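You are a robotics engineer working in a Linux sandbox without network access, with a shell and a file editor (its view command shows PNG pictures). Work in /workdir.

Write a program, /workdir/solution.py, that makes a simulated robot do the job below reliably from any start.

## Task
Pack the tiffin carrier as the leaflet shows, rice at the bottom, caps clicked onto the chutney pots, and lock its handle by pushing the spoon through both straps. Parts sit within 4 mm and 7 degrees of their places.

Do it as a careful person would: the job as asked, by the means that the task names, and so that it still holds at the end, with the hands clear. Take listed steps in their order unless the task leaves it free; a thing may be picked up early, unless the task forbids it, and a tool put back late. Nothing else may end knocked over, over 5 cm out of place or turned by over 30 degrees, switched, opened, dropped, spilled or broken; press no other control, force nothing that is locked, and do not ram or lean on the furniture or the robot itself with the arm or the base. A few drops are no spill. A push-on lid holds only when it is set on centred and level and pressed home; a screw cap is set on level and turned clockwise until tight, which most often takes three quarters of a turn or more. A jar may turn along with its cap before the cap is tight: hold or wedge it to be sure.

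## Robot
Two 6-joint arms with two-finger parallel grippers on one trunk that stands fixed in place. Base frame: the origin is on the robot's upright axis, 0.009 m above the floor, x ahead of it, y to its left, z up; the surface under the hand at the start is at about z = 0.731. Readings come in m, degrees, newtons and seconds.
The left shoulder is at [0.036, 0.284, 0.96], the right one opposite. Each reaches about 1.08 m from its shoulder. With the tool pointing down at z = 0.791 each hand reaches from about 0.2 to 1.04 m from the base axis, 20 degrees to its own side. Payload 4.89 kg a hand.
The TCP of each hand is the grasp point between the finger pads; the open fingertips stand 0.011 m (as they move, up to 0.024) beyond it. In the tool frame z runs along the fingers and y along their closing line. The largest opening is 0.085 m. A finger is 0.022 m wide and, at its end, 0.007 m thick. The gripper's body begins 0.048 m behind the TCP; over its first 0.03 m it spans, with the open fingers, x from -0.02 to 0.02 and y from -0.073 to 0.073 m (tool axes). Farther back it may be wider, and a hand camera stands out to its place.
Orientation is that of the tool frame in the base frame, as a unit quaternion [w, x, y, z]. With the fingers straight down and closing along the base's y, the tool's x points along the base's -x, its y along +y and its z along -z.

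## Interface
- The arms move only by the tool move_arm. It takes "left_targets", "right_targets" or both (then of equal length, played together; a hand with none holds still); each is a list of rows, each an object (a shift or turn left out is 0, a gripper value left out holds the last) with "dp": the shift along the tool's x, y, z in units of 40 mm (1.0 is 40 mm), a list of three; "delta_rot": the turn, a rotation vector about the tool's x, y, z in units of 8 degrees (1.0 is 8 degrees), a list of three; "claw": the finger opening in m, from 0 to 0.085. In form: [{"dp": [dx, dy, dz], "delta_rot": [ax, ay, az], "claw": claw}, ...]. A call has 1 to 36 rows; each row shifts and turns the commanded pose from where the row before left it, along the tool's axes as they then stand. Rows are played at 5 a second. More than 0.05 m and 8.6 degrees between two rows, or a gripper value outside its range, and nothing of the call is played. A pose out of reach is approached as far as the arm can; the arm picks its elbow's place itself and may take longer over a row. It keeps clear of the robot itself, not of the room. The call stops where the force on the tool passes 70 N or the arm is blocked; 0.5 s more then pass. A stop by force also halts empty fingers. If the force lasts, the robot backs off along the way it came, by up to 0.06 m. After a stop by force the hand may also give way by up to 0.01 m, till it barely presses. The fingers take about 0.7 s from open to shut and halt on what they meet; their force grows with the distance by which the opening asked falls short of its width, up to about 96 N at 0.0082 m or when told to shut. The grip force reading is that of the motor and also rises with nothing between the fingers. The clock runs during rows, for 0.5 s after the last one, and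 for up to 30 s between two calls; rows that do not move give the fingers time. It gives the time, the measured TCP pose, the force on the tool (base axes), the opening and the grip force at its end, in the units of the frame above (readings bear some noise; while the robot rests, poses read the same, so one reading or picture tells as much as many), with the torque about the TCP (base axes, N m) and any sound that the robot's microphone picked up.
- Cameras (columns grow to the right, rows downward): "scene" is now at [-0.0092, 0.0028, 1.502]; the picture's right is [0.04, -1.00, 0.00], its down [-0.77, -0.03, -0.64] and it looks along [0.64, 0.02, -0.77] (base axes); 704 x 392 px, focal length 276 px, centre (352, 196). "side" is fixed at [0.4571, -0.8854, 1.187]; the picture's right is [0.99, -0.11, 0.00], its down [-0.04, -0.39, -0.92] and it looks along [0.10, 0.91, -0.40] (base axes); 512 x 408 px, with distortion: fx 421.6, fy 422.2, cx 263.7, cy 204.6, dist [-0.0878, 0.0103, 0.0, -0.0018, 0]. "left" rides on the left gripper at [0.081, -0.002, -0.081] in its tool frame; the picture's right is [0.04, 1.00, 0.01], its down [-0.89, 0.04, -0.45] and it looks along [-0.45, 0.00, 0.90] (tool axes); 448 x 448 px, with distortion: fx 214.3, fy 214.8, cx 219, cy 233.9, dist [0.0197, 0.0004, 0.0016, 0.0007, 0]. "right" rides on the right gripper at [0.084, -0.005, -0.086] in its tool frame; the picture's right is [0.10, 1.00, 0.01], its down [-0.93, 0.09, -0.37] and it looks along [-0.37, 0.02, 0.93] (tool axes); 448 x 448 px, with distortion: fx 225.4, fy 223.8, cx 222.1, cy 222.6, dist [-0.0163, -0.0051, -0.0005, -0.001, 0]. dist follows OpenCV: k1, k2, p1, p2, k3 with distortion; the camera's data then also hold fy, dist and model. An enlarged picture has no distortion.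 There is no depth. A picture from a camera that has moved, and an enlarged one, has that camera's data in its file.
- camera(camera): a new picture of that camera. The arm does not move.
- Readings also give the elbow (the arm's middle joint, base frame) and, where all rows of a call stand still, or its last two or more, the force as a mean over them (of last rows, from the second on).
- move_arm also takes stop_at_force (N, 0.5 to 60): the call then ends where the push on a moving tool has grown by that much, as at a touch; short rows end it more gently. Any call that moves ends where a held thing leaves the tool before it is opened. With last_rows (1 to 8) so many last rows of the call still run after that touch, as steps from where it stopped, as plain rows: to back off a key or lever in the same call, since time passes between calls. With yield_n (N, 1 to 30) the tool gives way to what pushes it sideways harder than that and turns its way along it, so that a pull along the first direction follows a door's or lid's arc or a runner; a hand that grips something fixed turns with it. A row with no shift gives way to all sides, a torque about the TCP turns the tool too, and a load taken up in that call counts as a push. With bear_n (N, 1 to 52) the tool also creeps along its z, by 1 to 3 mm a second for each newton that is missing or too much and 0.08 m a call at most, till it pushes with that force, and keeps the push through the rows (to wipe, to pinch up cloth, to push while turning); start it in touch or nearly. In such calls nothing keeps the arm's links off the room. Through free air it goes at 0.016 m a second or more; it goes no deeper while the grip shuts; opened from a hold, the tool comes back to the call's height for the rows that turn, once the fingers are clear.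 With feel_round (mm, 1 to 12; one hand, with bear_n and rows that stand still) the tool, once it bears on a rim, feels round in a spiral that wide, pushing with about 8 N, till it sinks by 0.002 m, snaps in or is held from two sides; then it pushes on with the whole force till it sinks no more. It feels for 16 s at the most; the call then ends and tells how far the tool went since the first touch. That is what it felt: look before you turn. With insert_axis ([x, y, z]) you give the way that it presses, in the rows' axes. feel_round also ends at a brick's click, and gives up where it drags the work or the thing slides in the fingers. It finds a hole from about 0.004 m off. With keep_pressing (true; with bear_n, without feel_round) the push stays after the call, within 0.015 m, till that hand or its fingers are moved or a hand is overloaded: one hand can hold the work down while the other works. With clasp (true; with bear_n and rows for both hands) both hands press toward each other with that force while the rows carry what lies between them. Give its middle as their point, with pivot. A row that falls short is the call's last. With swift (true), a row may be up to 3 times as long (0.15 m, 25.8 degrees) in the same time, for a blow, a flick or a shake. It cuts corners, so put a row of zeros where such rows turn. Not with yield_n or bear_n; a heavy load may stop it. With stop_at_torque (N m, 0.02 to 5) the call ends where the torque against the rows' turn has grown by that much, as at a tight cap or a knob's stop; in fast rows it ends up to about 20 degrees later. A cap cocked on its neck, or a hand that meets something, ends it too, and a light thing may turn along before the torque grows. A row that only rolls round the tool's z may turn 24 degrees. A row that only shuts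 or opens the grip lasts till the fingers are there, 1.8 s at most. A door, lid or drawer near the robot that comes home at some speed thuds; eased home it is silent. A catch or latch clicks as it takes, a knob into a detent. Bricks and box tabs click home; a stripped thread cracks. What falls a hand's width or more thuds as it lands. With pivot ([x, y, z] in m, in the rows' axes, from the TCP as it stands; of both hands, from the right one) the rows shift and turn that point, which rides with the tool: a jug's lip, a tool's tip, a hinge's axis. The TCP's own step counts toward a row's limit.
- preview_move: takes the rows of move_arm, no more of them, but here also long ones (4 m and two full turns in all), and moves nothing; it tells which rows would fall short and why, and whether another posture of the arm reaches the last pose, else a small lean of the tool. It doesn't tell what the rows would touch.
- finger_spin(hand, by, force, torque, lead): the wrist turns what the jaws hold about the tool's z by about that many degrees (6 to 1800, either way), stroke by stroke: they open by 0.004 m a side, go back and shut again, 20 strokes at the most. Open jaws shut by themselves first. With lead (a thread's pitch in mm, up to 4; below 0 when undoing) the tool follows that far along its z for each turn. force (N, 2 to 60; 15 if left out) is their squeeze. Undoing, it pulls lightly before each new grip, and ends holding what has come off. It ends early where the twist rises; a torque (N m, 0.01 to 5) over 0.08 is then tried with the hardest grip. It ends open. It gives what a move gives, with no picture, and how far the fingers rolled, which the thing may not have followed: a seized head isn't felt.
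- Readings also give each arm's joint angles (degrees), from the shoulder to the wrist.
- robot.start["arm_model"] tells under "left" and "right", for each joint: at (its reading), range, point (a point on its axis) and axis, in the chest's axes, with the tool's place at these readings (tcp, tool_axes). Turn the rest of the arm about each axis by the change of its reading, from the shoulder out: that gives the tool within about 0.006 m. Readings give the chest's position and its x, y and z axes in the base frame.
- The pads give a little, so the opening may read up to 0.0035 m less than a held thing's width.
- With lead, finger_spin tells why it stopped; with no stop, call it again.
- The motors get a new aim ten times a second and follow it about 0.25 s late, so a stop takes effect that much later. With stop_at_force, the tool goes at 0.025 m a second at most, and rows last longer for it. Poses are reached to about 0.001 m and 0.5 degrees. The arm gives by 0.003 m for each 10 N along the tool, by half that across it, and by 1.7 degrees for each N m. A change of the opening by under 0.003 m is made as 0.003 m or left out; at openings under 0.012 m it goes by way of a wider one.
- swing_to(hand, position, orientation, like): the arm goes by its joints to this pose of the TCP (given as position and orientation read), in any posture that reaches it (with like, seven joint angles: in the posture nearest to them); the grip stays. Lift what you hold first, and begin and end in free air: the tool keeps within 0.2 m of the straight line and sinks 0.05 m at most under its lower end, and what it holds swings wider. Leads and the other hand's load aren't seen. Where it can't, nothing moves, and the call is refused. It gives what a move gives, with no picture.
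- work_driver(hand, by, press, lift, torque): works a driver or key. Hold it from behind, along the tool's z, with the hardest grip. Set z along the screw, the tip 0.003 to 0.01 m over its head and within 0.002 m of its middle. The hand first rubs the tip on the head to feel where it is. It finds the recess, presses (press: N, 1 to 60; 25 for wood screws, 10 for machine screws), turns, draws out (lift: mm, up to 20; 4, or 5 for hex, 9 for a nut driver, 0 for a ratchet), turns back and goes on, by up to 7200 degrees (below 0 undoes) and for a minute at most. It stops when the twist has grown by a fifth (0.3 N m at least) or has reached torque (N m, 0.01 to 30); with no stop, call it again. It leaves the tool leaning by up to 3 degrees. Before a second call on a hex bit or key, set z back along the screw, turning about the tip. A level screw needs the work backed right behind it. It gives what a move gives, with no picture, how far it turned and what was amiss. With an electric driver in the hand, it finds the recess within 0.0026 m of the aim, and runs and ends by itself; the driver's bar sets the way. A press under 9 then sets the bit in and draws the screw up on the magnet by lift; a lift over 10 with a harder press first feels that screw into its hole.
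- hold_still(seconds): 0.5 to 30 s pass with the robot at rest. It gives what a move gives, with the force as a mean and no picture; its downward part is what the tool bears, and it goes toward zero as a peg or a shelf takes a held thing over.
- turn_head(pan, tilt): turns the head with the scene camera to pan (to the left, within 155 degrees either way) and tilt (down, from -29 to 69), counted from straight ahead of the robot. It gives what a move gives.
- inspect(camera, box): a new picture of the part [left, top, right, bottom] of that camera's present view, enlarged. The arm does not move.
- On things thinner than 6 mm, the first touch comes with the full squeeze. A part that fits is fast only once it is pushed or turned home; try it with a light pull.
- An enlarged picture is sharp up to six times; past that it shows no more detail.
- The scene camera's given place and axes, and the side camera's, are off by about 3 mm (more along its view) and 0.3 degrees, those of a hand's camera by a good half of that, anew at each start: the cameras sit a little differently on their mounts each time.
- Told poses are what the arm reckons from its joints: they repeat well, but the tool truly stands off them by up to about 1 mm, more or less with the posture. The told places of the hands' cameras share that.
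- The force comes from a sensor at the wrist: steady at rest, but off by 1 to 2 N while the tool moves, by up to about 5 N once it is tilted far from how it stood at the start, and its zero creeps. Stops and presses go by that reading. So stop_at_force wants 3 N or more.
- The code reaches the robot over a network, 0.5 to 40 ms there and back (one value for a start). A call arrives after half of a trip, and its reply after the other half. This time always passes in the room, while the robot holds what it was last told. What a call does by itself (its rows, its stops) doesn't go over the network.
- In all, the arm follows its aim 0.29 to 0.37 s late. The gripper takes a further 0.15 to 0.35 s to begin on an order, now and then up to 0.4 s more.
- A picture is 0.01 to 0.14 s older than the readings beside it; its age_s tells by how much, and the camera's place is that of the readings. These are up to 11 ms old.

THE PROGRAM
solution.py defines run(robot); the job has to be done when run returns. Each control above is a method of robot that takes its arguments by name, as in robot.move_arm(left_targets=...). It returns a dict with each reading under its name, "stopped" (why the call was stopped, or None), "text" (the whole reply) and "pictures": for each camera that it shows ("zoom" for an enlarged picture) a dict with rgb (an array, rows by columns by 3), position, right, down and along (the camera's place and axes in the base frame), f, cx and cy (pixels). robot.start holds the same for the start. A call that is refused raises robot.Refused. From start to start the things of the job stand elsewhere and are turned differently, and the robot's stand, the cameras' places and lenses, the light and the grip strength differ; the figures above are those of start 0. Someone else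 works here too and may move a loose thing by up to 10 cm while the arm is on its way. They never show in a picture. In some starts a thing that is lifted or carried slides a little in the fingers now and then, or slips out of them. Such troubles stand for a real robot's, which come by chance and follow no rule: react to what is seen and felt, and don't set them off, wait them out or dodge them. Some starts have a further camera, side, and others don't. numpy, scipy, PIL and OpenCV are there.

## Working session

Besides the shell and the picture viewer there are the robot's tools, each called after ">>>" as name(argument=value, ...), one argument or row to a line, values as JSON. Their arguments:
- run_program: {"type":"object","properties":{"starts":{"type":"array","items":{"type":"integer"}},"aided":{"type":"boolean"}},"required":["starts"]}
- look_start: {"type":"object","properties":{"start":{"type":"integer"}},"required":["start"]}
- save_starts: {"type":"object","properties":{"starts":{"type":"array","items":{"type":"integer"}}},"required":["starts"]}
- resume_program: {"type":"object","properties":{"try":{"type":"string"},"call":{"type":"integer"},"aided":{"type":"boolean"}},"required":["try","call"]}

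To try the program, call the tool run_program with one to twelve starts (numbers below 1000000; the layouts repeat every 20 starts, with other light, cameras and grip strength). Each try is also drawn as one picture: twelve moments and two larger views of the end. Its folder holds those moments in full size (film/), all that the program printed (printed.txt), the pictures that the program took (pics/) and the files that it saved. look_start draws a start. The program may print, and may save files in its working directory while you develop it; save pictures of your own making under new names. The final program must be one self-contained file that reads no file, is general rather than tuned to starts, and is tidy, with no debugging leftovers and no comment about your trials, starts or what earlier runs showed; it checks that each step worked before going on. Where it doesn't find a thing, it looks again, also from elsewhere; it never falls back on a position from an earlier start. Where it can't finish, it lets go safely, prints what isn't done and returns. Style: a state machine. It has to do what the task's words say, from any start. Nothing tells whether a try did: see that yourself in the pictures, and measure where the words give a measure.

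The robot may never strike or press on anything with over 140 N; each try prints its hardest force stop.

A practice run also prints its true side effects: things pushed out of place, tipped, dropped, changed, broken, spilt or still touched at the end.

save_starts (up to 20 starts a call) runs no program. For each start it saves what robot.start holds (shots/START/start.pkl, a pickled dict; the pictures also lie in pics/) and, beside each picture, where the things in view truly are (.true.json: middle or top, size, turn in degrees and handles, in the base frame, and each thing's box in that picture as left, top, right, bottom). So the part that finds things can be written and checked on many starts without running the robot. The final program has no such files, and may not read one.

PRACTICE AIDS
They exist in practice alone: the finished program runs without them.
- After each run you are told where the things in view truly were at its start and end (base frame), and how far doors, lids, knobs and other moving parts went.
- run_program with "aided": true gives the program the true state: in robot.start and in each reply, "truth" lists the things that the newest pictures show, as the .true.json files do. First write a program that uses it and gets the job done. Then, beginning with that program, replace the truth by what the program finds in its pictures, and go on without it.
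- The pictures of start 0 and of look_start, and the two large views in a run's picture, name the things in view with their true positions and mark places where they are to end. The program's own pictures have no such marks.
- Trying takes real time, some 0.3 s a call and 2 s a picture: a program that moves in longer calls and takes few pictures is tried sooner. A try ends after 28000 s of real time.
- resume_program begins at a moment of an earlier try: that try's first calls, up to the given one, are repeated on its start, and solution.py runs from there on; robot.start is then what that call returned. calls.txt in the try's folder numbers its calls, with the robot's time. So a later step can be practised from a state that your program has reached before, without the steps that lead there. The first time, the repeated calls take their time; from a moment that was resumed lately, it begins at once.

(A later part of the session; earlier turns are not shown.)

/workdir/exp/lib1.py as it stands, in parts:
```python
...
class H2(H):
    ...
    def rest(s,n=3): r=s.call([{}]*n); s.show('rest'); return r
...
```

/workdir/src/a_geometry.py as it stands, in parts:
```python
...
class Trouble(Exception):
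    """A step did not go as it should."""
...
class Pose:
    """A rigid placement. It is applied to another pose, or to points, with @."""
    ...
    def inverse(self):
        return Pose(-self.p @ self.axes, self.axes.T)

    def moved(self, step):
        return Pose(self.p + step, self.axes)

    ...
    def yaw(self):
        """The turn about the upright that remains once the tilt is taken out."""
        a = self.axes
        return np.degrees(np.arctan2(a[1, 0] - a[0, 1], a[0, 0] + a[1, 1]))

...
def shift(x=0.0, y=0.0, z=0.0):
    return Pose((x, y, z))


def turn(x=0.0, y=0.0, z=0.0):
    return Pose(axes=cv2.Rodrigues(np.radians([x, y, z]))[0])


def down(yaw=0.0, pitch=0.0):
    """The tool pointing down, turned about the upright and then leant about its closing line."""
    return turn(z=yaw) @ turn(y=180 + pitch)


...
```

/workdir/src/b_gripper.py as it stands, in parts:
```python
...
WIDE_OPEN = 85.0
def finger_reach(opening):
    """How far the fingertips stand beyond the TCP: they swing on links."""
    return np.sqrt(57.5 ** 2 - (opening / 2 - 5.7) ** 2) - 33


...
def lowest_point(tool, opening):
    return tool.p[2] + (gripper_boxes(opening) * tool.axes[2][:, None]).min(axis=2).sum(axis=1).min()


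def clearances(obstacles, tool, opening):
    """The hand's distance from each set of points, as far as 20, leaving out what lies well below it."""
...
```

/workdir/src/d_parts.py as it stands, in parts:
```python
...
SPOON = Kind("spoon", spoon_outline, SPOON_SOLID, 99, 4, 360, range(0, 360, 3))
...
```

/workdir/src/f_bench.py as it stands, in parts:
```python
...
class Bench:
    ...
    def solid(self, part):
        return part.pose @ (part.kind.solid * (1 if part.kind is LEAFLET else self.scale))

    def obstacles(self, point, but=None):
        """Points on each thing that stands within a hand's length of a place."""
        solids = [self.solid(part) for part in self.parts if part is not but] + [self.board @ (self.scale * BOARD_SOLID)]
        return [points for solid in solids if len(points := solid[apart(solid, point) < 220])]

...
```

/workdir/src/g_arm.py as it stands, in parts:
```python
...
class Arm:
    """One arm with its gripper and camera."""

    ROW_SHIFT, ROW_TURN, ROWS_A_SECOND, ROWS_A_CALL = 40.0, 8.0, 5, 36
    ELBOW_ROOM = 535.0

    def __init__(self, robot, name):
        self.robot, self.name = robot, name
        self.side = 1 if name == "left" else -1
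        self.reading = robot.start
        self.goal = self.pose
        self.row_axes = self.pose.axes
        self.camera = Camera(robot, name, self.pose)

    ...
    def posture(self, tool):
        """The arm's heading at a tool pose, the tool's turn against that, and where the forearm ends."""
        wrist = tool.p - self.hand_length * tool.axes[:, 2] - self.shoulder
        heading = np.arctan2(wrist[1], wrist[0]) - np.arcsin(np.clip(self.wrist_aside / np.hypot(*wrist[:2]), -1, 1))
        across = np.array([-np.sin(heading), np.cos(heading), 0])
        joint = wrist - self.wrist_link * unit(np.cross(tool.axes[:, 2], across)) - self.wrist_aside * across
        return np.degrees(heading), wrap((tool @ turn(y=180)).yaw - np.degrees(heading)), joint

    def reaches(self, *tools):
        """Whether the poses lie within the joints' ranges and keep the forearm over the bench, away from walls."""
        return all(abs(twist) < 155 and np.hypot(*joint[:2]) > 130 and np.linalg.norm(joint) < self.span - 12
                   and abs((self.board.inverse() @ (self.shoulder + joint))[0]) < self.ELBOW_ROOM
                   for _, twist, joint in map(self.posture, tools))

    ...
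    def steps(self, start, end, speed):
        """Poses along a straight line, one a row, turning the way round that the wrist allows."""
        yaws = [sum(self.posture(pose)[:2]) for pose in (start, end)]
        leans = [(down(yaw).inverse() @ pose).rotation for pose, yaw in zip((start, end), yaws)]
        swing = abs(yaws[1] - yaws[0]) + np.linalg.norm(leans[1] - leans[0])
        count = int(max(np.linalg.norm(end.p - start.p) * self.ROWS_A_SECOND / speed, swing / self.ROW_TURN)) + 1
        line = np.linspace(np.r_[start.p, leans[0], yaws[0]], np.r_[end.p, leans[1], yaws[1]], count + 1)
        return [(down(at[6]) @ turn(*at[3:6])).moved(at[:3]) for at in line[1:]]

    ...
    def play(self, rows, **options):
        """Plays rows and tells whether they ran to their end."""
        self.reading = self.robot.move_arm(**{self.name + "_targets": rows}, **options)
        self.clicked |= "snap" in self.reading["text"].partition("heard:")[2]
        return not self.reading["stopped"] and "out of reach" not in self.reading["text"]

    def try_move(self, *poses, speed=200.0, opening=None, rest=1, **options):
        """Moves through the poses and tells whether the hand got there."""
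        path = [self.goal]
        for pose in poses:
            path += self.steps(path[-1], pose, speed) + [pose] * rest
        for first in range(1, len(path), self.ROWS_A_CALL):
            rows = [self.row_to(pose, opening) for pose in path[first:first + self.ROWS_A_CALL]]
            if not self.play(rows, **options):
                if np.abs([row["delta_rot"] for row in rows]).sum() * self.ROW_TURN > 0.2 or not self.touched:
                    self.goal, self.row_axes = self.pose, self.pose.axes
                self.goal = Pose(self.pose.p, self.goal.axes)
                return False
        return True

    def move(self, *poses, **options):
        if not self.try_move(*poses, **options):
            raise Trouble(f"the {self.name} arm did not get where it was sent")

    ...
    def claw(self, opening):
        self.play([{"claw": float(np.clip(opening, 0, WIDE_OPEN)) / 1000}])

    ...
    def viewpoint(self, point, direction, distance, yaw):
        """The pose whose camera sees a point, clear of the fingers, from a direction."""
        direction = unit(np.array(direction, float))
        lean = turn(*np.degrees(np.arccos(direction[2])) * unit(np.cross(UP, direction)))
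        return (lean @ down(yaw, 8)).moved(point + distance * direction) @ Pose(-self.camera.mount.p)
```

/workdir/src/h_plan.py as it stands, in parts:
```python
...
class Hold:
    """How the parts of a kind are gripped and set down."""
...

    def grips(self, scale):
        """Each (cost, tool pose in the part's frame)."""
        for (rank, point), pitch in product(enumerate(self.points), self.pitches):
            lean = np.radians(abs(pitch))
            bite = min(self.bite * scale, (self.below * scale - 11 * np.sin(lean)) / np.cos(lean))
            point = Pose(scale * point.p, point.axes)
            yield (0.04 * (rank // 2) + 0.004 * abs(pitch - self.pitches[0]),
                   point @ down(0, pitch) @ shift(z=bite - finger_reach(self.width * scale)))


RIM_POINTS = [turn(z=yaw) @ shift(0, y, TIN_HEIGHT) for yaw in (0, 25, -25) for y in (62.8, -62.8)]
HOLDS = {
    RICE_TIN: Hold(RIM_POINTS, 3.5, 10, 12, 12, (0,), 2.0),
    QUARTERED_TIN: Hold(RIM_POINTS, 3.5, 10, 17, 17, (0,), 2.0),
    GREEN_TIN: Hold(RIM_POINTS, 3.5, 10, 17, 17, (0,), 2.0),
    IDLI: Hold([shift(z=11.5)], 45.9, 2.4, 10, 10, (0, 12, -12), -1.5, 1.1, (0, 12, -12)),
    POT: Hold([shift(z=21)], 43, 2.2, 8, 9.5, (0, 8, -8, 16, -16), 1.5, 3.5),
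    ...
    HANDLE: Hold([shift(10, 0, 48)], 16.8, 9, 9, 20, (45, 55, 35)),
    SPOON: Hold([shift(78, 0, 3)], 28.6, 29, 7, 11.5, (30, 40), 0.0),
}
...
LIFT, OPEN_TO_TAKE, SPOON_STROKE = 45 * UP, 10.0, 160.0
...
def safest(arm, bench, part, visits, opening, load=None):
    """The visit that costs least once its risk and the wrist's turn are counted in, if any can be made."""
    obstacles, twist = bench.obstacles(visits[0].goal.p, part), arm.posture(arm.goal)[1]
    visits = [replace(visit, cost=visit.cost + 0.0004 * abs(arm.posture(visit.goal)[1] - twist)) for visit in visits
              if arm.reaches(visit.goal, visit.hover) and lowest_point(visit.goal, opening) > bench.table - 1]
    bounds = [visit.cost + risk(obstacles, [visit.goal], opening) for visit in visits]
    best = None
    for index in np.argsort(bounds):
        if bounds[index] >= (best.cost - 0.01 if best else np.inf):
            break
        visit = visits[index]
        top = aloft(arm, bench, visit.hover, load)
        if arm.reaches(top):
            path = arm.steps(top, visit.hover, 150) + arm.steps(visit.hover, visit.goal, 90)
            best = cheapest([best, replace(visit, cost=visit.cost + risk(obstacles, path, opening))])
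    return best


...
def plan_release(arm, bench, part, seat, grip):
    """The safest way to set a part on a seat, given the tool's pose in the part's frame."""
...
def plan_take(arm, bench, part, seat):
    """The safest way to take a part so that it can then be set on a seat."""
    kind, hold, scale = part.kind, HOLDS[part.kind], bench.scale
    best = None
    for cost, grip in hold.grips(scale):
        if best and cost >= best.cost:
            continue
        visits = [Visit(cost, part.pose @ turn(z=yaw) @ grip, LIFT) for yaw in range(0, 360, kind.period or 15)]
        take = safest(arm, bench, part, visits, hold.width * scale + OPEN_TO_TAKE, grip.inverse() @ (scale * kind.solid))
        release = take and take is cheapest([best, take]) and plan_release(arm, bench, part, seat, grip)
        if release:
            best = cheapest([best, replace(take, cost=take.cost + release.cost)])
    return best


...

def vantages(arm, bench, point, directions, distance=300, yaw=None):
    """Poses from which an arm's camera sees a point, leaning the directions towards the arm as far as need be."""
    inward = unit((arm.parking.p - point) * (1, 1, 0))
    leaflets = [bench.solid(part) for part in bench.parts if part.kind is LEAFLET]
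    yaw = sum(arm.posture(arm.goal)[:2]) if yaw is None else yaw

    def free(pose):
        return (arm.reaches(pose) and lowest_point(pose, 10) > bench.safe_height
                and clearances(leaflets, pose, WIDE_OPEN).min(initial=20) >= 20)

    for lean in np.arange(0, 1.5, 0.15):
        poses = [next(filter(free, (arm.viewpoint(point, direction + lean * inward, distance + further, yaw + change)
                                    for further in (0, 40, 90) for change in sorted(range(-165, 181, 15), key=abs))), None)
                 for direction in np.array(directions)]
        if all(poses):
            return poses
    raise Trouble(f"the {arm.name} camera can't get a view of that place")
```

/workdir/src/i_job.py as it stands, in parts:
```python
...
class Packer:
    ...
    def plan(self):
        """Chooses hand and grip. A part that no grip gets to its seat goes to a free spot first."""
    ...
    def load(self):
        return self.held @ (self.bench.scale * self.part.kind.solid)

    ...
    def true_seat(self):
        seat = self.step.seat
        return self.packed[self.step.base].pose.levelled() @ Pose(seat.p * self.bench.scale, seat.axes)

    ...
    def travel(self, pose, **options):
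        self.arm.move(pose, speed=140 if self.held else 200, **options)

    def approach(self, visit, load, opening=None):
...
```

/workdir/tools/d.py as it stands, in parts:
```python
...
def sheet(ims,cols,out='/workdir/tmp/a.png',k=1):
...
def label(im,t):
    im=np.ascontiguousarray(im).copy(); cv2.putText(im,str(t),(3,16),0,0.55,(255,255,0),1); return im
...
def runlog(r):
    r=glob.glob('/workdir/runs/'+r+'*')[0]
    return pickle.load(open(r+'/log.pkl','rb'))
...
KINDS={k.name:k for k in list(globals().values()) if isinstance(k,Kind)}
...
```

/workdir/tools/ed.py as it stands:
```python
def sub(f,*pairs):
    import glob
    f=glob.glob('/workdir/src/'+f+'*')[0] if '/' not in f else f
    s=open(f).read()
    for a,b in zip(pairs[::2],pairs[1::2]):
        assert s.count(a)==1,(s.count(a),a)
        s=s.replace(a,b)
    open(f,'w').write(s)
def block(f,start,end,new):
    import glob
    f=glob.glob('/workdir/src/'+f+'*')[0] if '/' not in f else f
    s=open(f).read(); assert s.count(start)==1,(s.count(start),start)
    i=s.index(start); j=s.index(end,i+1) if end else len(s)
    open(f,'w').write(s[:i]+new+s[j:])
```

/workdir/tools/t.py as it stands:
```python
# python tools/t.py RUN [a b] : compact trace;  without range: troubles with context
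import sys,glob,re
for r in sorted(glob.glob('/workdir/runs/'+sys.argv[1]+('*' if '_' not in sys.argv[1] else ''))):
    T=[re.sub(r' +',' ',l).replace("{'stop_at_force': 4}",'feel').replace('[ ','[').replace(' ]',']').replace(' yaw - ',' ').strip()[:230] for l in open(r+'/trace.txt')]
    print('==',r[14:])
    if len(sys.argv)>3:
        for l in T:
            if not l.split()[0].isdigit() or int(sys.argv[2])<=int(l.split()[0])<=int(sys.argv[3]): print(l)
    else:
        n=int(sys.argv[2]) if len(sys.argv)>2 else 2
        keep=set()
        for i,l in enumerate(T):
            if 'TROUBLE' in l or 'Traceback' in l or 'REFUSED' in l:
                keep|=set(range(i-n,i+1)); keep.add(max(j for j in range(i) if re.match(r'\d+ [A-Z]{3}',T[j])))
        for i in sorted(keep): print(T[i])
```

```bash
cd /workdir && for r in 021_start2 021_start3 021_start4 019_start0 019_start1; do echo $r; awk '/TAKE/{on=($3=="idli"||$3=="laddu")} /AIM|RECOVER/{on=0} on&&/claw/' runs/$r/trace.txt | sed 's/  */ /g' | awk '$NF>0.6' | cut -c1-120; done; python tools/t.py 021_start4 199 222 | cut -c1-200
```

```text
021_start2
 132 l claw 43.3 [440.9 349.7 771.2] F [-0.2, 0.2, 0.2] w 44.0 g 2.4 
 134 l claw 42.9 [440.9 349.8 771.3] F [-0.3, 0.3, 0.6] w 43.5 g 4.1 
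 171 l claw 43.3 [634.6 367.1 761.6] F [0.3, -0.2, 0.4] w 44.5 g 3.5 
 202 l claw 43.3 [725.7 316.6 772.4] F [-0.4, 0.9, -0.2] w 44.5 g 2.7 
 204 l claw 42.9 [725.7 316.6 772.5] F [-0.5, 0.8, -0.2] w 44.0 g 4.9 
021_start3
 131 r claw 44.2 [ 655.4 -300.3 776.3] F [0.1, -0.2, 1.6] w 45.2 g 3.0 
 133 r claw 43.8 [ 655.4 -300.2 776.5] F [-0.1, 0.1, 1.8] w 44.7 g 4.1 
 165 l claw 44.2 [467.2 419.4 764.6] F [-1.2, -0.4, 1.5] w 43.9 g 7.1 
 196 l claw 44.2 [729.1 390.1 765. ] F [-0.4, 0.0, 1.3] w 45.5 g 3.2 
021_start4
 132 l claw 44.9 [509.6 354.8 779.3] F [0.0, -0.2, 0.6] w 45.9 g 2.5 
 134 l claw 44.5 [509.6 354.8 779.5] F [0.1, 0.0, 1.3] w 45.6 g 3.3 
 165 l claw 44.9 [705.3 378.4 779.9] F [0.0, -0.1, 0.6] w 46.2 g 2.9 
 167 l claw 44.5 [705.3 378.4 780.1] F [0.1, -0.1, 0.5] w 45.9 g 3.9 
 198 l claw 44.9 [818. 308.8 780.5] F [-0.3, 1.0, 3.3] w 43.5 g 31.5 
 229 l claw 44.9 [636. 416.2 771.6] F [0.3, 0.4, 0.1] w 45.9 g 2.4 stopped in row 1 (left hand): the held thing left the
 231 l claw 44.5 [635.9 416. 771.9] F [-0.1, 0.6, 1.4] w 45.6 g 2.7 
 233 l claw 44.1 [635.9 416. 772. ] F [-0.2, 0.6, 1.4] w 45.6 g 3.9 
 429 r claw 31.5 [611.7 -69.1 784.2] F [-0.3, -1.1, 1.7] w 32.0 g 6.9 
 463 l claw 31.1 [583.3 326.3 783.6] F [-0.4, 0.8, 0.8] w 32.3 g 2.8 
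 465 l claw 30.7 [583.3 326.3 783.7] F [-0.5, 0.5, 0.9] w 32.0 g 3.3 
019_start0
 132 l claw 43.8 [630.8 370.9 772. ] F [1.2, 0.4, -0.7] w 44.7 g 2.0 
 134 l claw 43.4 [630.9 370.9 772.1] F [1.3, 0.8, -0.6] w 44.4 g 3.8 
 176 l claw 43.8 [495.6 419.1 760. ] F [0.4, -0.3, 1.5] w 44.7 g 3.3 
 215 l claw 43.8 [805.8 386. 759.2] F [1.1, 0.3, -1.3] w 44.7 g 1.6 
 217 l claw 43.4 [805.8 386. 759.3] F [1.4, 0.3, -0.9] w 44.4 g 3.8 
 236 r claw 43.8 [ 556.9 -284. 770.7] F [-0.3, -1.1, 1.0] w 44.4 g 3.5 
 272 l claw 43.8 [797.4 397.2 758.2] F [0.4, -0.8, 2.5] w 44.1 g 9.0 
 469 r claw 30.6 [642.8 -71.6 774.4] F [0.3, -0.7, 1.4] w 31.6 g 3.7 
 501 l claw 30.6 [620.4 148.2 774.5] F [1.0, 0.0, -0.2] w 31.6 g 3.5 
019_start1
 130 l claw 45.8 [507.4 430.6 776.4] F [0.5, 0.2, 0.2] w 46.5 g 1.3 
 132 l claw 45.4 [507.4 430.6 776.6] F [0.7, 0.0, 0.4] w 45.8 g 3.0 
 134 l claw 45.0 [507.5 430.6 776.8] F [0.6, -0.2, 0.7] w 45.8 g 4.2 
 150 l claw 45.8 [423.4 423.4 776.1] F [1.1, -0.1, 0.9] w 46.5 g 2.5 
 152 l claw 45.4 [423.4 423.3 776.3] F [1.2, -0.3, 1.1] w 45.8 g 3.9 
 184 r claw 45.8 [ 602. -339.7 786.2] F [-0.7, 0.3, 1.4] w 45.5 g 7.6 
 201 l claw 45.8 [659.8 349.6 786.8] F [0.8, 0.1, 1.9] w 46.5 g 2.6 
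 203 l claw 45.4 [659.8 349.5 787. ] F [1.0, 0.0, 2.3] w 45.8 g 3.7 
 234 l claw 45.8 [607.2 239.7 787.2] F [0.8, 0.6, -2.3] w 46.5 g 2.2 
 236 l claw 45.4 [607.2 239.7 787.3] F [0.7, 0.3, -2.1] w 45.8 g 3.8 
 268 r claw 45.8 [ 621.3 -360.1 787. ] F [1.0, -0.2, 0.5] w 46.9 g 2.5 
 270 r claw 45.4 [ 621.3 -360.1 787.2] F [0.7, -0.6, 1.0] w 46.5 g 4.1 
 468 l claw 32.0 [458.5 322.4 791.4] F [1.0, 0.5, -0.2] w 32.9 g 4.1 
 500 r claw 32.0 [ 546. -110. 790.6] F [0.0, 0.8, 1.5] w 32.5 g 8.9 
== 021_start4
199 l {'stop_at_force': 5} [818. 308.6 783.9] F [0.1, 0.8, -0.5] w 45.9 g 1.4 stopped in row 2 (left hand): the held thing left the tool; the commanded pose is now the measured one
199 !! TROUBLE the left arm was stopped on its way
199 RECOVER idli 3
201 AIM idli 3
205 #42 remeasure quartered tin q 0.71 [698.2 3.9 801.] d [-0.8 0.2 0.7] yaw 84.4 tilt 0.0 | err [0.2 -0.1 0.] yaw 0.4 tilt* 0
205 #43 remeasure straps q 0.88 [697.3 3.1 752.7] d [-0.8 -0.9 -0.1] yaw 84.1 tilt 0.0
206 #44 measure_load idli q 0.91 [697.1 -100.4 952.1] d [0.1 0.4 -4.7] yaw 99.8 tilt 4.1 | err [0.3 -0.4 0.] tilt* 4
206 cost 1.06 [679.7 26.2 841.9] yaw -51 pitch 24.0 roll -0.0 way [0. 0. 51.6] cpu 0.4
206 PLACE idli 3
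211 l feel [679.8 26.5 842.1] F [-0.6, -1.1, 0.1] w 45.9 g 2.4
212 l claw 48.4 [679.9 26.5 842.1] F [-0.6, -1.2, 0.3] w 48.3 g 0.0
214 CHECK idli 3
218 #45 remeasure quartered tin q 0.73 [698. 4.1 800.7] d [-0.2 0.2 -0.3] yaw 84.4 tilt 0.0 | err [-0. 0.1 -0.3] yaw 0.4 tilt* 0
218 #46 remeasure straps q 0.88 [697.2 3.4 753.2] d [-0.7 -0.7 0.5] yaw 83.9 tilt 0.0
218 #47 check idli q 0.80 [674.1 34.7 805.4] d [0. 1.5 0.] yaw 129.4 tilt 0.0 | err [0.1 0.7 0.4] tilt* 0
218 LOOK idli 4 left
222 #48 look laddu q 0.89 [584.6 323.5 753.7] d [-0. 0.1 -0.2] yaw 0.0 tilt 0.0 | err [0.6 0.5 1.2] tilt* 0
222 #49 look idli q 0.92 [635.9 408.9 747.2] d [-0.3 0.3 0.4] yaw 9.1 tilt 22.3 | err [0.5 -0. 0.4] tilt* 24
222 PLAN idli 4
222 cost 1.74 [635.7 416.2 771.3] yaw 55 pitch 7.9 roll -10.0 way [0. 0. 45.] cpu 0.4
222 TAKE idli 4 left
```

```bash
cd /workdir && ls runs/021_start4; cat runs/021_start4/printed.txt | tail -12; python - <<'E'
import sys; sys.path.insert(0,'tools')
from d import *
L=runlog('021_start4')
for i in (196,197,198,199):
    r=L[0][i][2]; print(i, r['time_s'], r['left_force'], r['left_torque'], r['left_orientation'])
for t in L[0][194][2]['truth']: print(t['name'], t['centre'], t['size'], t.get('yaw'))
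E
```

```text
calls.txt
film
film.png
log.pkl
pics
printed.txt
solution.py
trace.txt
idli 3: the left arm was stopped on its way
spoon: it has slid in the fingers
spoon: it has slid in the fingers
spoon: the hand can't get it to its place
spoon: it doesn't go into its place
spoon: it doesn't go into its place
spoon: it doesn't go into its place
spoon: it doesn't go into its place
spoon: it doesn't go into its place
Not done: spoon
real 1335 s, cpu 51 s, calls 917
196 380.0 [0.0, 1.0, 0.7] [-0.18, 0.02, 0.02] [-0.027, 0.96, 0.26, 0.103]
197 381.3 [0.1, 0.8, 0.7] [-0.15, 0.03, 0.02] [-0.027, 0.96, 0.26, 0.103]
198 382.8 [-0.3, 1.0, 3.3] [-0.1, 0.1, 0.04] [-0.028, 0.96, 0.26, 0.102]
199 383.5 [0.1, 0.8, -0.5] [-0.13, -0.01, 0.0] [-0.028, 0.96, 0.26, 0.102]
lemon rice tin [0.697, 0.004, 0.781] [0.153, 0.131, 0.048] -96.0
quartered tiffin tin [0.698, 0.004, 0.825] [0.153, 0.131, 0.048] 84.0
green lined tiffin tin [0.747, 0.207, 0.777] [0.153, 0.131, 0.048] -19.0
small idli [0.721, -0.026, 0.816] [0.047, 0.047, 0.022] 173.0
small idli [0.636, 0.413, 0.757] [0.047, 0.047, 0.022] 74.0
small idli [0.726, 0.03, 0.816] [0.047, 0.047, 0.022] -72.0
small idli [0.821, 0.31, 0.764] [0.047, 0.047, 0.022] -93.0
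chutney pot [0.466, -0.305, 0.767] [0.045, 0.045, 0.028] -5.0
laddu [0.584, 0.323, 0.769] [0.033, 0.033, 0.033] 13.0
chutney pot [0.626, -0.362, 0.767] [0.045, 0.045, 0.028] 163.0
laddu [0.614, -0.069, 0.769] [0.033, 0.033, 0.033] -96.0
tiffin lid [0.687, -0.224, 0.762] [0.131, 0.131, 0.018] -166.0
tiffin carrier handle [0.566, -0.007, 0.781] [0.151, 0.028, 0.057] 74.0
long locking spoon [0.506, 0.026, 0.767] [0.204, 0.03, 0.006] -91.0
blue pot cap [0.547, -0.303, 0.759] [0.05, 0.05, 0.012] -21.0
blue pot cap [0.706, -0.359, 0.759] [0.05, 0.05, 0.012] -122.0
```

```bash
cd /workdir && cat >> tools/d.py <<'E'
import io,zlib
def snap(run,call=None,L=None):
    S=(L or runlog(run))[2]
    if call is None: return sorted(S)
    class U(pickle.Unpickler):
        def persistent_load(self, i):
            return {"kind": lambda: KINDS[i[1]], "robot": lambda: None, "class": lambda: globals()[i[1]], "rgb": lambda: np.zeros(i[1], np.uint8)}[i[0]]()
    return U(io.BytesIO(zlib.decompress(S[max(c for c in S if c<=call)]))).load()[0]
E
python - <<'E'
import sys; sys.path.insert(0,'tools')
from ed import *
block('h_','    def grips(self','\n\nRIM_POINTS','''    def grips(self, scale):
        """Each (cost, tool pose in the part's frame)."""
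        for depth, (rank, point), pitch in product((1, 0.7), enumerate(self.points), self.pitches):
            lean = np.radians(abs(pitch))
            bite = depth * min(self.bite * scale, (self.below * scale - 11 * np.sin(lean)) / np.cos(lean))
            point = Pose(scale * point.p, point.axes)
            yield (1.5 * (1 - depth) + 0.04 * (rank // 2) + 0.004 * abs(pitch - self.pitches[0]),
                   point @ down(0, pitch) @ shift(z=bite - finger_reach(self.width * scale)))
''')
sub('h_','SPOON: Hold([shift(78, 0, 3)], 28.6, 29, 7, 11.5, (30, 40), 0.0)','SPOON: Hold([shift(76, 0, 5.2)], 28.6, 29, 9, 14, (52, 46, 40), 0.0)',
 'IDLI: Hold([shift(z=11.5)], 45.9, 2.4, 10, 10, (0, 12, -12)','IDLI: Hold([shift(z=11.5)], 45.9, 2.4, 10, 10, (0, 12, -12, 22, -22)')
sub('g_','''self.play([{"claw": float(np.clip(opening, 0, WIDE_OPEN)) / 1000}])''','''self.play([{"claw": float(np.clip(opening, 0, WIDE_OPEN)) / 1000}, {}, {}])''',
'''            path += self.steps(path[-1], pose, speed) + [pose] * rest
''','''            path += self.steps(path[-1], pose, speed)
        path += path[-1:] * rest
''')
sub('i_','''        self.arm.move(pose, speed=140 if self.held else 200, **options)
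''','''        """Moves the hand through free air, on a way that stays within reach."""
        arm, speed = self.arm, 140 if self.held else 200
        arm.move(*map(arm.drawn_in, arm.steps(arm.goal, pose, speed)[:-1]), pose, speed=speed, **options)
''')
block('h_','    for lean in np.arange(0, 1.5, 0.15):','    raise Trouble(f"the {arm.name} camera can','''    for lean in np.arange(0, 1.5, 0.15):
        poses, last = [], yaw
        for direction in np.array(directions):
            pose = next(filter(free, (arm.viewpoint(point, direction + lean * inward, distance + further, last + change)
                                      for further in (0, 40, 90) for change in SWINGS)), None)
            if not pose:
                break
            poses, last = poses + [pose], arm.yaw(pose)
        else:
            return poses
''')
sub('h_','yaw = sum(arm.posture(arm.goal)[:2]) if','yaw = arm.yaw(arm.goal) if','def vantages(','SWINGS = sorted(range(-165, 181, 15), key=abs)\n\n\ndef vantages(')
sub('g_','yaws = [sum(self.posture(pose)[:2]) for pose in (start, end)]','yaws = self.yaw(start), self.yaw(end)','    def reaches(self','''    def yaw(self, tool):
        """The tool's turn about the upright, counted the way round that the wrist turns."""
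        return sum(self.posture(tool)[:2])

    def reaches(self''')
E
cat > tmp/p1.py <<'E'
import sys,time; sys.path.insert(0,'/workdir/tools')
from d import *
def show(v):
    g_=v.goal; print("cost %.2f" % v.cost, g_.p, "yaw %.0f pitch %.1f roll %.1f" % ((g_ @ turn(y=180)).yaw, np.degrees(np.arcsin(g_.axes[2, 0])), np.degrees(np.arcsin(g_.axes[2, 1]))))
for r,c in (('021_start2',228),('021_start3',220),('021_start4',551)):
    P=snap(r,c); t=time.time()
    try:
        P.plan(); show(P.visit); grip=P.part.pose.inverse()@P.visit.goal; print(grip.p, grip.axes[2], lowest_point(P.visit.goal,45)-P.bench.table,time.time()-t)
        v=plan_release(P.arm,P.bench,P.part,P.seat,grip); show(v); print(v.rest.p-P.seat.p, v.rest.tilt)
    except Trouble as e: print(e)
E
python tmp/p1.py
python - <<'E'
import pickle,numpy as np
from scipy.spatial.transform import Rotation as R
for s in range(10):
    d=pickle.load(open(f'/workdir/shots/{s}/start.pkl','rb'))
    for h in ('left','right'):
        p=d['pictures'][h]; w,x,y,z=d[h+'_orientation']; A=R.from_quat([x,y,z,w]).as_matrix()
        al=A.T@p['along']; print(s,h[0],np.round(1000*A.T@(np.array(p['position'])-d[h+'_position'])), round(np.degrees(np.arctan2(-al[0],al[2])),1), round(p['f']),round(p['cy']),end='   ')
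    print()
E
```

```text
cost 1.41 [523.56 364.92 766.94] yaw 46 pitch -1.1 roll -17.8
[-4.13 -4.13 25.91] [-0.37 -0.   -0.93] 0.9401787222190023 0.9090008735656738
cost 1.16 [609.49 -50.94 832.48] yaw -139 pitch -22.0 roll -0.0
[ 0.    0.   10.16] 0.0
cost 1.49 [579.59 423.11 769.66] yaw 59 pitch -5.9 roll -16.6
[-2.86 -4.95 25.8 ] [-0.37  0.   -0.93] -0.4598886968807392 0.9097282886505127
cost 1.15 [624.84   5.43 837.14] yaw -129 pitch -22.0 roll 0.0
[ 0.   -0.   10.32] 0.0
no hand can get at it
0 l [ 82.  -2. -82.] 26.5 214 234   0 r [ 83.  -4. -87.] 21.5 225 223   
1 l [ 83.  -2. -83.] 28.4 246 219   1 r [ 82.   0. -84.] 21.1 222 236   
2 l [ 82.  -3. -81.] 27.6 255 222   2 r [ 76.   6. -81.] 28.4 239 232   
3 l [ 79.  -5. -81.] 25.6 232 220   3 r [ 84.   7. -88.] 22.9 216 227   
4 l [ 86.   5. -87.] 28.1 199 216   4 r [ 74.   1. -84.] 22.8 225 222   
5 l [ 78.   1. -81.] 30.0 241 221   5 r [ 74.  -3. -87.] 28.9 229 227   
6 l [ 75.  -5. -84.] 25.3 218 230   6 r [ 76.   2. -81.] 28.4 206 217   
7 l [ 81.   3. -83.] 28.0 212 231   7 r [ 81.   3. -85.] 26.8 225 228   
8 l [ 76.  -6. -82.] 21.8 251 217   8 r [ 79.   3. -85.] 26.5 193 228   
9 l [ 74.  -3. -82.] 20.7 197 237   9 r [ 79.   4. -85.] 29.6 231 218   
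```

```bash
cd /workdir && cat > tmp/p2.py <<'E'
import sys,time; sys.path.insert(0,'/workdir/tools')
from d import *
P=snap('021_start4',551); b=P.bench; a=P.arms[1]; part=P.part; print(part.kind.name)
def lat(t): return (a.board.inverse()@(a.shoulder+a.posture(t)[2]))
for pitches in (30,40,46,52):
  HOLDS[SPOON].pitches=(pitches,)
  for c,g in list(HOLDS[SPOON].grips(b.scale))[:1]:
    t=part.pose@g; seat=P.true_seat(); r=seat@g; h=r.moved(seat.axes[:,0]*SPOON_STROKE*b.scale)
    print(pitches,[ (a.reaches(x),np.round(lat(x)),round(a.posture(x)[1])) for x in (t,r,h)], clearances(b.obstacles(t.p,part),t,39), clearances(b.obstacles(r.p,part),r,39).min())
E
python tmp/p2.py
```

```text
spoon
30 [(True, array([-363.,  223.,  225.]), -104), (True, array([-376.,   70.,  373.]), -103), (True, array([-517.,  111.,  389.]), -87)] [20. 20. 20. 20. 20. 20. 20. 20. 20. 20. 20. 20. 20. 20. 20. 20. 20.] 9.881461143493652
40 [(True, array([-395.,  231.,  199.]), -100), (True, array([-409.,   79.,  346.]), -100), (False, array([-547.,  119.,  370.]), -84)] [20. 20. 20. 20. 20. 20. 20. 20. 20. 20. 20. 20. 20. 20. 20. 20. 20.] 10.88175106048584
46 [(True, array([-412.,  236.,  182.]), -97), (True, array([-426.,   84.,  328.]), -98), (False, array([-562.,  123.,  357.]), -82)] [20. 20. 20. 20. 20. 20. 20. 20. 20. 20. 20. 20. 20. 20. 20. 20. 20.] 11.76108455657959
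52 [(True, array([-427.,  240.,  164.]), -95), (True, array([-441.,   88.,  308.]), -96), (False, array([-577.,  125.,  343.]), -80)] [20. 20. 20. 20. 20. 20. 20. 20. 20. 20. 20. 20. 20. 20. 20. 20. 20.] 12.56795597076416
```

View /workdir/runs/021_start4/film.png

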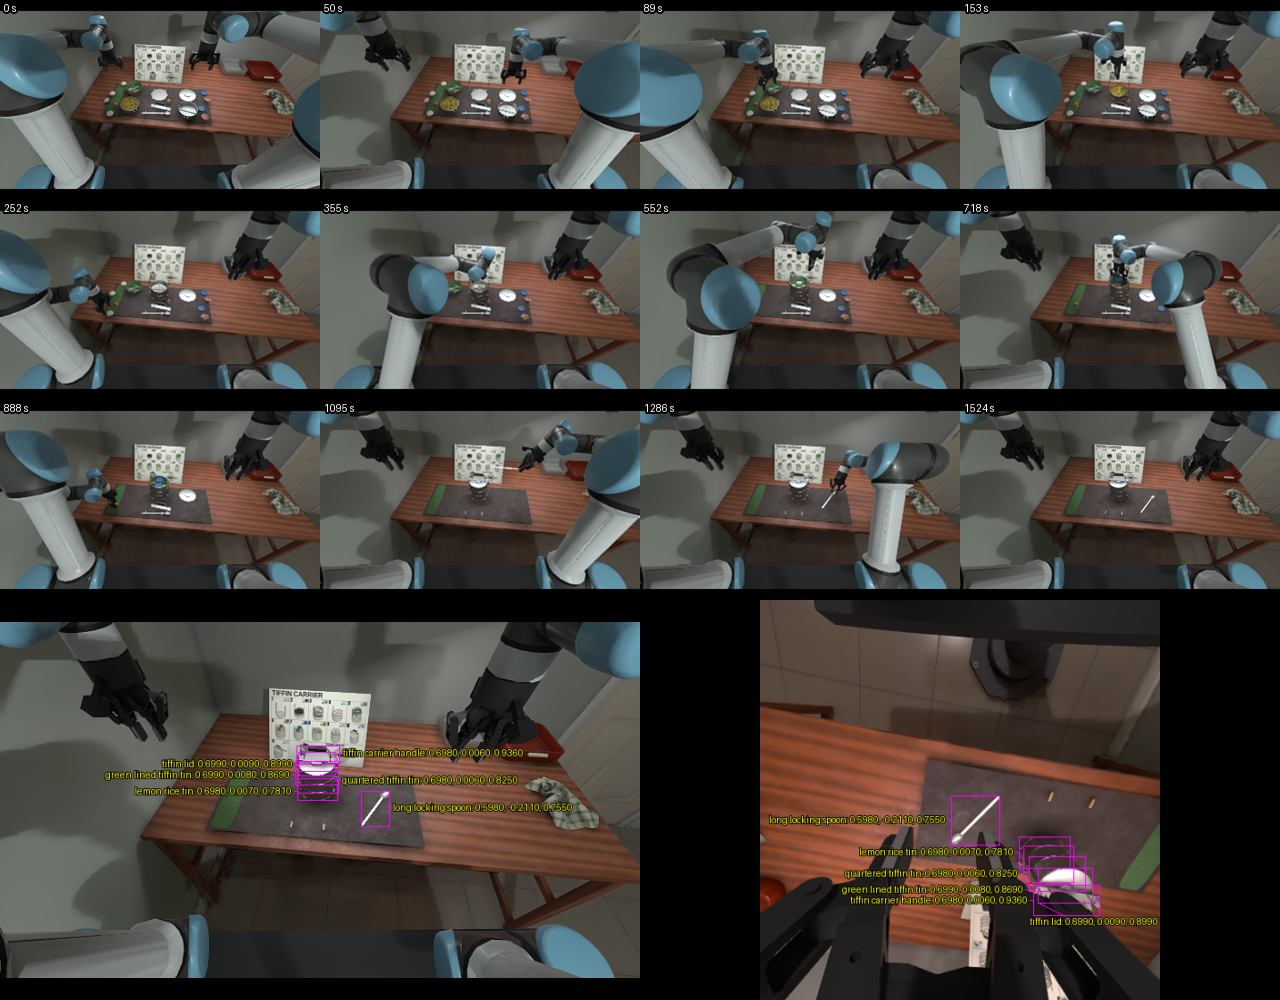

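```bash
cd /workdir && python - <<'E'
import sys; sys.path.insert(0,'tools')
from d import *
sheet([label(pickle.load(open(f'/workdir/shots/{s}/start.pkl','rb'))['pictures']['scene']['rgb'],s) for s in range(1,10)],3,k=0.6)
E
```

```text
(no output)
```

View /workdir/tmp/a.png

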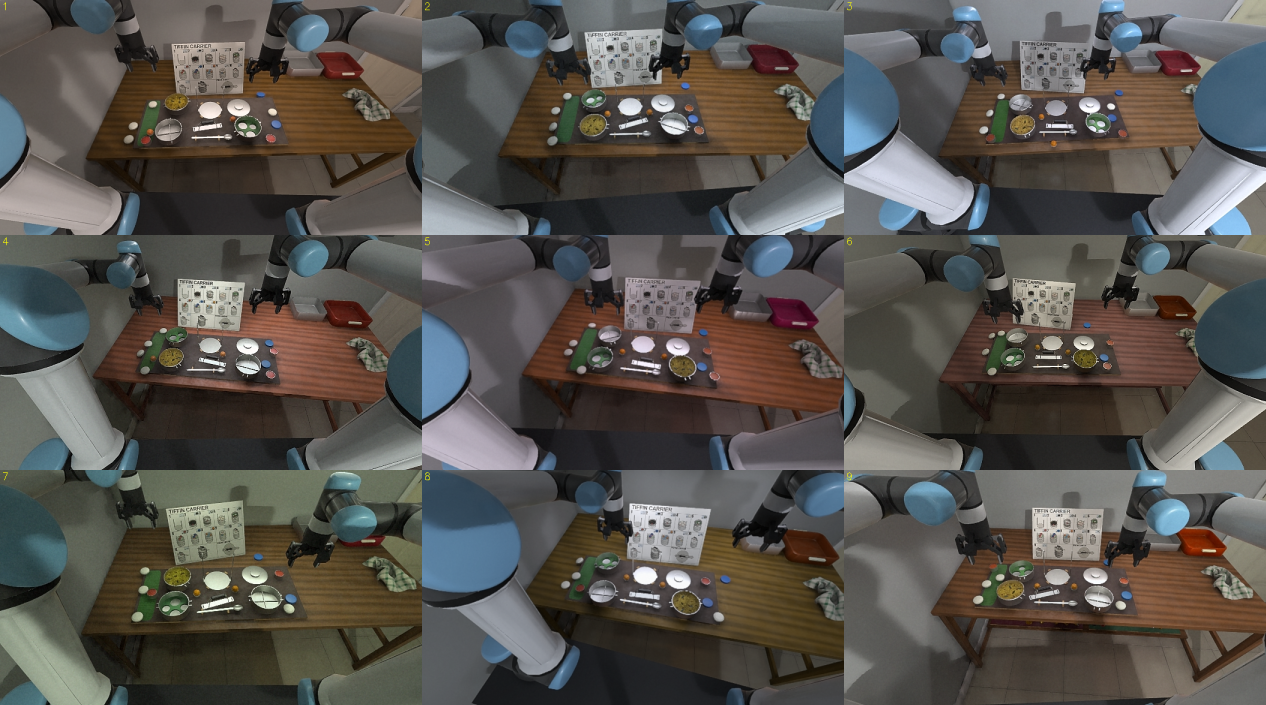

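```bash
cd /workdir && python - <<'E'
import sys; sys.path.insert(0,'tools')
from ed import *
sub('g_','    ELBOW_ROOM = 535.0\n','    ROOM_LEFT, ROOM_RIGHT = 535.0, 720.0    # how far the bench runs on beside the carrier\n',
 'and abs((self.board.inverse() @ (self.shoulder + joint))[0]) < self.ELBOW_ROOM','and -self.ROOM_RIGHT < (self.board.inverse() @ (self.shoulder + joint))[0] < self.ROOM_LEFT')
sub('h_','''              if arm.reaches(visit.goal, visit.hover) and lowest_point(visit.goal, opening) > bench.table - 1]''','''              if arm.reaches(visit.goal, visit.hover)]''',
'''    obstacles, twist = bench.obstacles(visits[0].goal.p, part), arm.posture(arm.goal)[1]
''','''    obstacles, twist = visits and bench.obstacles(visits[0].goal.p, part), arm.posture(arm.goal)[1]
''',
'''    best = None
    for cost, grip in hold.grips(scale):''','''    best, floor = None, min(bench.table, bench.solid(part)[:, 2].min())
    for cost, grip in hold.grips(scale):''',
'''kind.period or 15)]
        take =''','''kind.period or 15)]
        visits = [visit for visit in visits if lowest_point(visit.goal, hold.width * scale) > floor + 1]
        take =''')
E
python tmp/p1.py; for r in 021_start4 019_start0 019_start1; do echo $r; awk '/AIM|PLACE|CHECK/{on=($3=="laddu")} /LOOK/{on=0} on' runs/$r/trace.txt | sed 's/  */ /g' | grep -v "straps\|PLACE\|CHECK" | cut -c1-160; done
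```

```text
cost 1.41 [523.56 364.92 766.94] yaw 46 pitch -1.1 roll -17.8
[-4.13 -4.13 25.91] [-0.37 -0.   -0.93] 0.9401787222190023 0.9528980255126953
cost 1.16 [609.49 -50.94 832.48] yaw -139 pitch -22.0 roll -0.0
[ 0.    0.   10.16] 0.0
cost 1.60 [580.9  422.5  770.03] yaw 73 pitch -2.5 roll -12.1
[-1.48 -5.52 25.8 ] [-0.37  0.   -0.93] 2.359999459593155 0.9424595832824707
cost 1.16 [624.84   5.43 837.14] yaw -129 pitch -22.0 roll 0.0
[ 0.   -0.   10.32] 0.0
cost 0.32 [504.81 -63.36 779.85] yaw -91 pitch 52.0 roll 0.0
[89.8   0.   14.29] [ 0.79  0.   -0.62] 15.097987755214831 0.20019054412841797
cost 0.19 [ 685.25 -102.72  927.11] yaw -97 pitch 52.0 roll 0.0
[0. 0. 0.] 0.0
021_start4
 432 AIM laddu 1 
 436 #107 remeasure green tin q 0.74 [699. 5.6 845.3] d [-0.1 -0. 0.5] yaw 83.9 tilt 0.0 | err [0. 0.6 0.3] yaw -0.1 tilt* 0
 437 #109 measure_load laddu q 0.95 [755. 62.7 971.4] d [ 0.2 -0. -0. ] yaw 83.8 tilt 9.6 | err [ 0.3 1.4 -0.3] yaw - tilt* 9
 437 cost 1.45 [703.1 46.7 884.8] yaw 84 pitch 0.0 roll -0.0 way [ 0. 0. 51.6] cpu 0.3
 442 r {'stop_at_force': 4} [703.6 45.9 884.9] F [-0.5, -1.6, 1.5] w 32.0 g 7.4 
 443 r claw 34.7 [703.6 45.9 884.9] F [-0.3, -1.6, 1.9] w 34.7 g 0.0 
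 449 #110 remeasure green tin q 0.84 [699.1 5.9 844.7] d [ 0.1 -0.2 -0.6] yaw 83.9 tilt 0.0 | err [ 0.1 0.9 -0.3] yaw -0.1 tilt* 0
 449 #112 check laddu q 0.79 [703.4 44.4 849.4] d [ 0.1 -1.2 -0. ] yaw 83.9 tilt 0.0 | err [ 0.4 0.4 -0.1] yaw - tilt* 0
 468 AIM laddu 2 
 472 #116 remeasure green tin q 0.79 [699.3 6.2 845.3] d [0.1 0.3 0.5] yaw 84.2 tilt 0.0 | err [0.3 1.2 0.3] yaw 0.2 tilt* 0
 473 #118 measure_load laddu q 0.87 [761. 76. 965.5] d [0.1 0.1 0.1] yaw 159.0 tilt 9.7 | err [ 1.3 2.7 -2.2] yaw - tilt* 10
 473 cost 1.15 [694.6 -34.3 886.3] yaw 84 pitch -0.0 roll -0.0 way [ 0. 0. 51.6] cpu 0.3
 478 l {'stop_at_force': 4} [694.9 -33.7 886.6] F [0.1, 0.2, 0.2] w 32.0 g 3.6 
 479 l claw 34.7 [694.9 -33.7 886.6] F [0.7, 0.2, 0.6] w 34.3 g 0.0 
 485 #119 remeasure green tin q 0.81 [699.4 6.2 844.7] d [ 0.1 0. -0.5] yaw 84.2 tilt 0.0 | err [ 0.4 1.2 -0.3] yaw 0.2 tilt* 0
 485 #121 check laddu q 0.74 [695.7 -36.8 849.4] d [ 0.3 -3.3 -0. ] yaw 84.2 tilt 0.0 | err [ 0.7 0.2 -0.1] yaw - tilt* 0
019_start0
 472 AIM laddu 1 
 476 #116 remeasure green tin q 0.75 [697.1 31.2 831.4] d [ 0.1 0.1 -1.4] yaw 92.8 tilt 0.0 | err [ 0.1 0.2 -0.1] yaw -0.2 tilt* 0
 477 #118 measure_load laddu q 0.94 [654.2 -43.3 951.8] d [-0. -0.3 0.1] yaw -101.6 tilt 10.2 | err [ 0.3 -1.1 -1.4] yaw - tilt* 10
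 477 cost 1.33 [695. 71.4 872.7] yaw -87 pitch 0.0 roll 0.0 way [ 0. 0. 50.1] cpu 0.3
 482 r {'stop_at_force': 4} [694.8 71.3 872.9] F [0.3, -0.1, 0.9] w 31.6 g 3.7 
 483 r claw 34.6 [694.8 71.3 872.9] F [0.1, 0.2, 1.1] w 35.1 g 0.0 
 489 #119 remeasure green tin q 0.78 [696.8 31.3 830.5] d [-0.2 0.1 -0.9] yaw 92.9 tilt 0.0 | err [-0.2 0.3 -1. ] yaw -0.1 tilt* 0
 489 #121 check laddu q 0.80 [694.8 73.4 835.1] d [-0.1 3.4 0.1] yaw 92.9 tilt 0.0 | err [-0.2 0.4 -0.9] yaw - tilt* 0
 504 AIM laddu 2 
 508 #125 remeasure green tin q 0.80 [697.6 31.2 831.9] d [-0.2 -0.1 1.4] yaw 92.8 tilt 0.0 | err [0.6 0.2 0.4] yaw -0.2 tilt* 0
 509 #127 measure_load laddu q 0.98 [739. 107.1 956.4] d [0.2 0.3 0.2] yaw 152.9 tilt 0.2 | err [1. 1. 0.4] yaw - tilt* 0
 509 cost 1.34 [699.6 -8. 870.2] yaw 93 pitch -0.0 roll 0.0 way [ 0. 0. 50.1] cpu 0.4
 514 l {'stop_at_force': 4} [699.3 -7.9 871.3] F [0.7, 0.3, -0.1] w 31.6 g 3.3 
 515 l claw 34.6 [699.3 -7.9 871.3] F [0.6, 0.1, 0.3] w 33.9 g 0.0 
 521 #128 remeasure green tin q 0.80 [698. 31.6 831.1] d [ 0.3 0.4 -0.7] yaw 92.8 tilt 0.0 | err [ 1. 0.6 -0.4] yaw -0.2 tilt* 0
 521 #130 check laddu q 0.84 [699.4 -8.8 835.2] d [-0.4 -1.7 -0.5] yaw 92.8 tilt 0.0 | err [ 0.4 0.2 -0.8] yaw - tilt* 0
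019_start1
 471 AIM laddu 1 
 475 #111 remeasure green tin q 0.82 [626.9 16.2 851.5] d [-0.5 0.2 -1.2] yaw 92.0 tilt 0.0 | err [-0.1 0.2 0. ] yaw 0.0 tilt* 0
 476 #113 measure_load laddu q 0.89 [578.4 -58.8 979.9] d [ 0.1 -0.1 0.1] yaw 1.5 tilt 0.4 | err [ 0.3 0.2 -0.6] yaw - tilt* 0
 476 cost 1.02 [625.4 56.8 890.3] yaw -88 pitch 0.0 roll 0.0 way [ 0. 0. 52.3] cpu 0.3
 481 l {'stop_at_force': 4} [625.6 56.1 889.7] F [0.7, 0.4, -0.5] w 32.9 g 4.6 
 482 l claw 36.0 [625.6 56.1 889.7] F [0.8, 0.7, -0.5] w 36.4 g 0.2 
 488 #114 remeasure green tin q 0.80 [626.8 15.7 850.8] d [-0.1 0.5 -0.7] yaw 92.0 tilt 0.0 | err [-0.2 -0.3 -0.7] yaw 0.0 tilt* 0
 488 #116 check laddu q 0.88 [625.6 56.1 854.9] d [ 0.2 -0.1 -0.7] yaw 92.0 tilt 0.0 | err [ 0.6 0.1 -1.6] yaw - tilt* 0
 503 AIM laddu 2 
 507 #121 remeasure green tin q 0.71 [626. 15.5 851.3] d [ 0.1 -0.2 0.5] yaw 91.7 tilt 0.0 | err [-1. -0.5 -0.2] yaw -0.3 tilt* 0
 508 #123 measure_load laddu q 0.88 [675. 87.8 974.6] d [-0. -1.1 1.5] yaw 92.0 tilt 9.9 | err [-0.1 0.7 -2.2] yaw - tilt* 8
 508 cost 1.14 [627. -27. 893.9] yaw 92 pitch -0.0 roll -0.0 way [ 0. 0. 52.3] cpu 0.3
 513 r {'stop_at_force': 4} [626.9 -27.2 893.4] F [0.0, 0.0, 0.7] w 31.8 g 8.5 
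 514 r claw 36.0 [626.9 -27.2 893.5] F [0.0, 0.2, 1.1] w 36.4 g 0.0 
 520 #124 remeasure green tin q 0.76 [625.8 15.4 851.1] d [-0.1 -0. -0.2] yaw 91.7 tilt 0.0 | err [-1.2 -0.6 -0.4] yaw -0.3 tilt* 0
 520 #126 check laddu q 0.73 [625.8 -28.6 856.9] d [-1.2 -3.6 1.1] yaw 91.7 tilt 0.0 | err [-1.2 -0.6 0.4] yaw - tilt* 0
```

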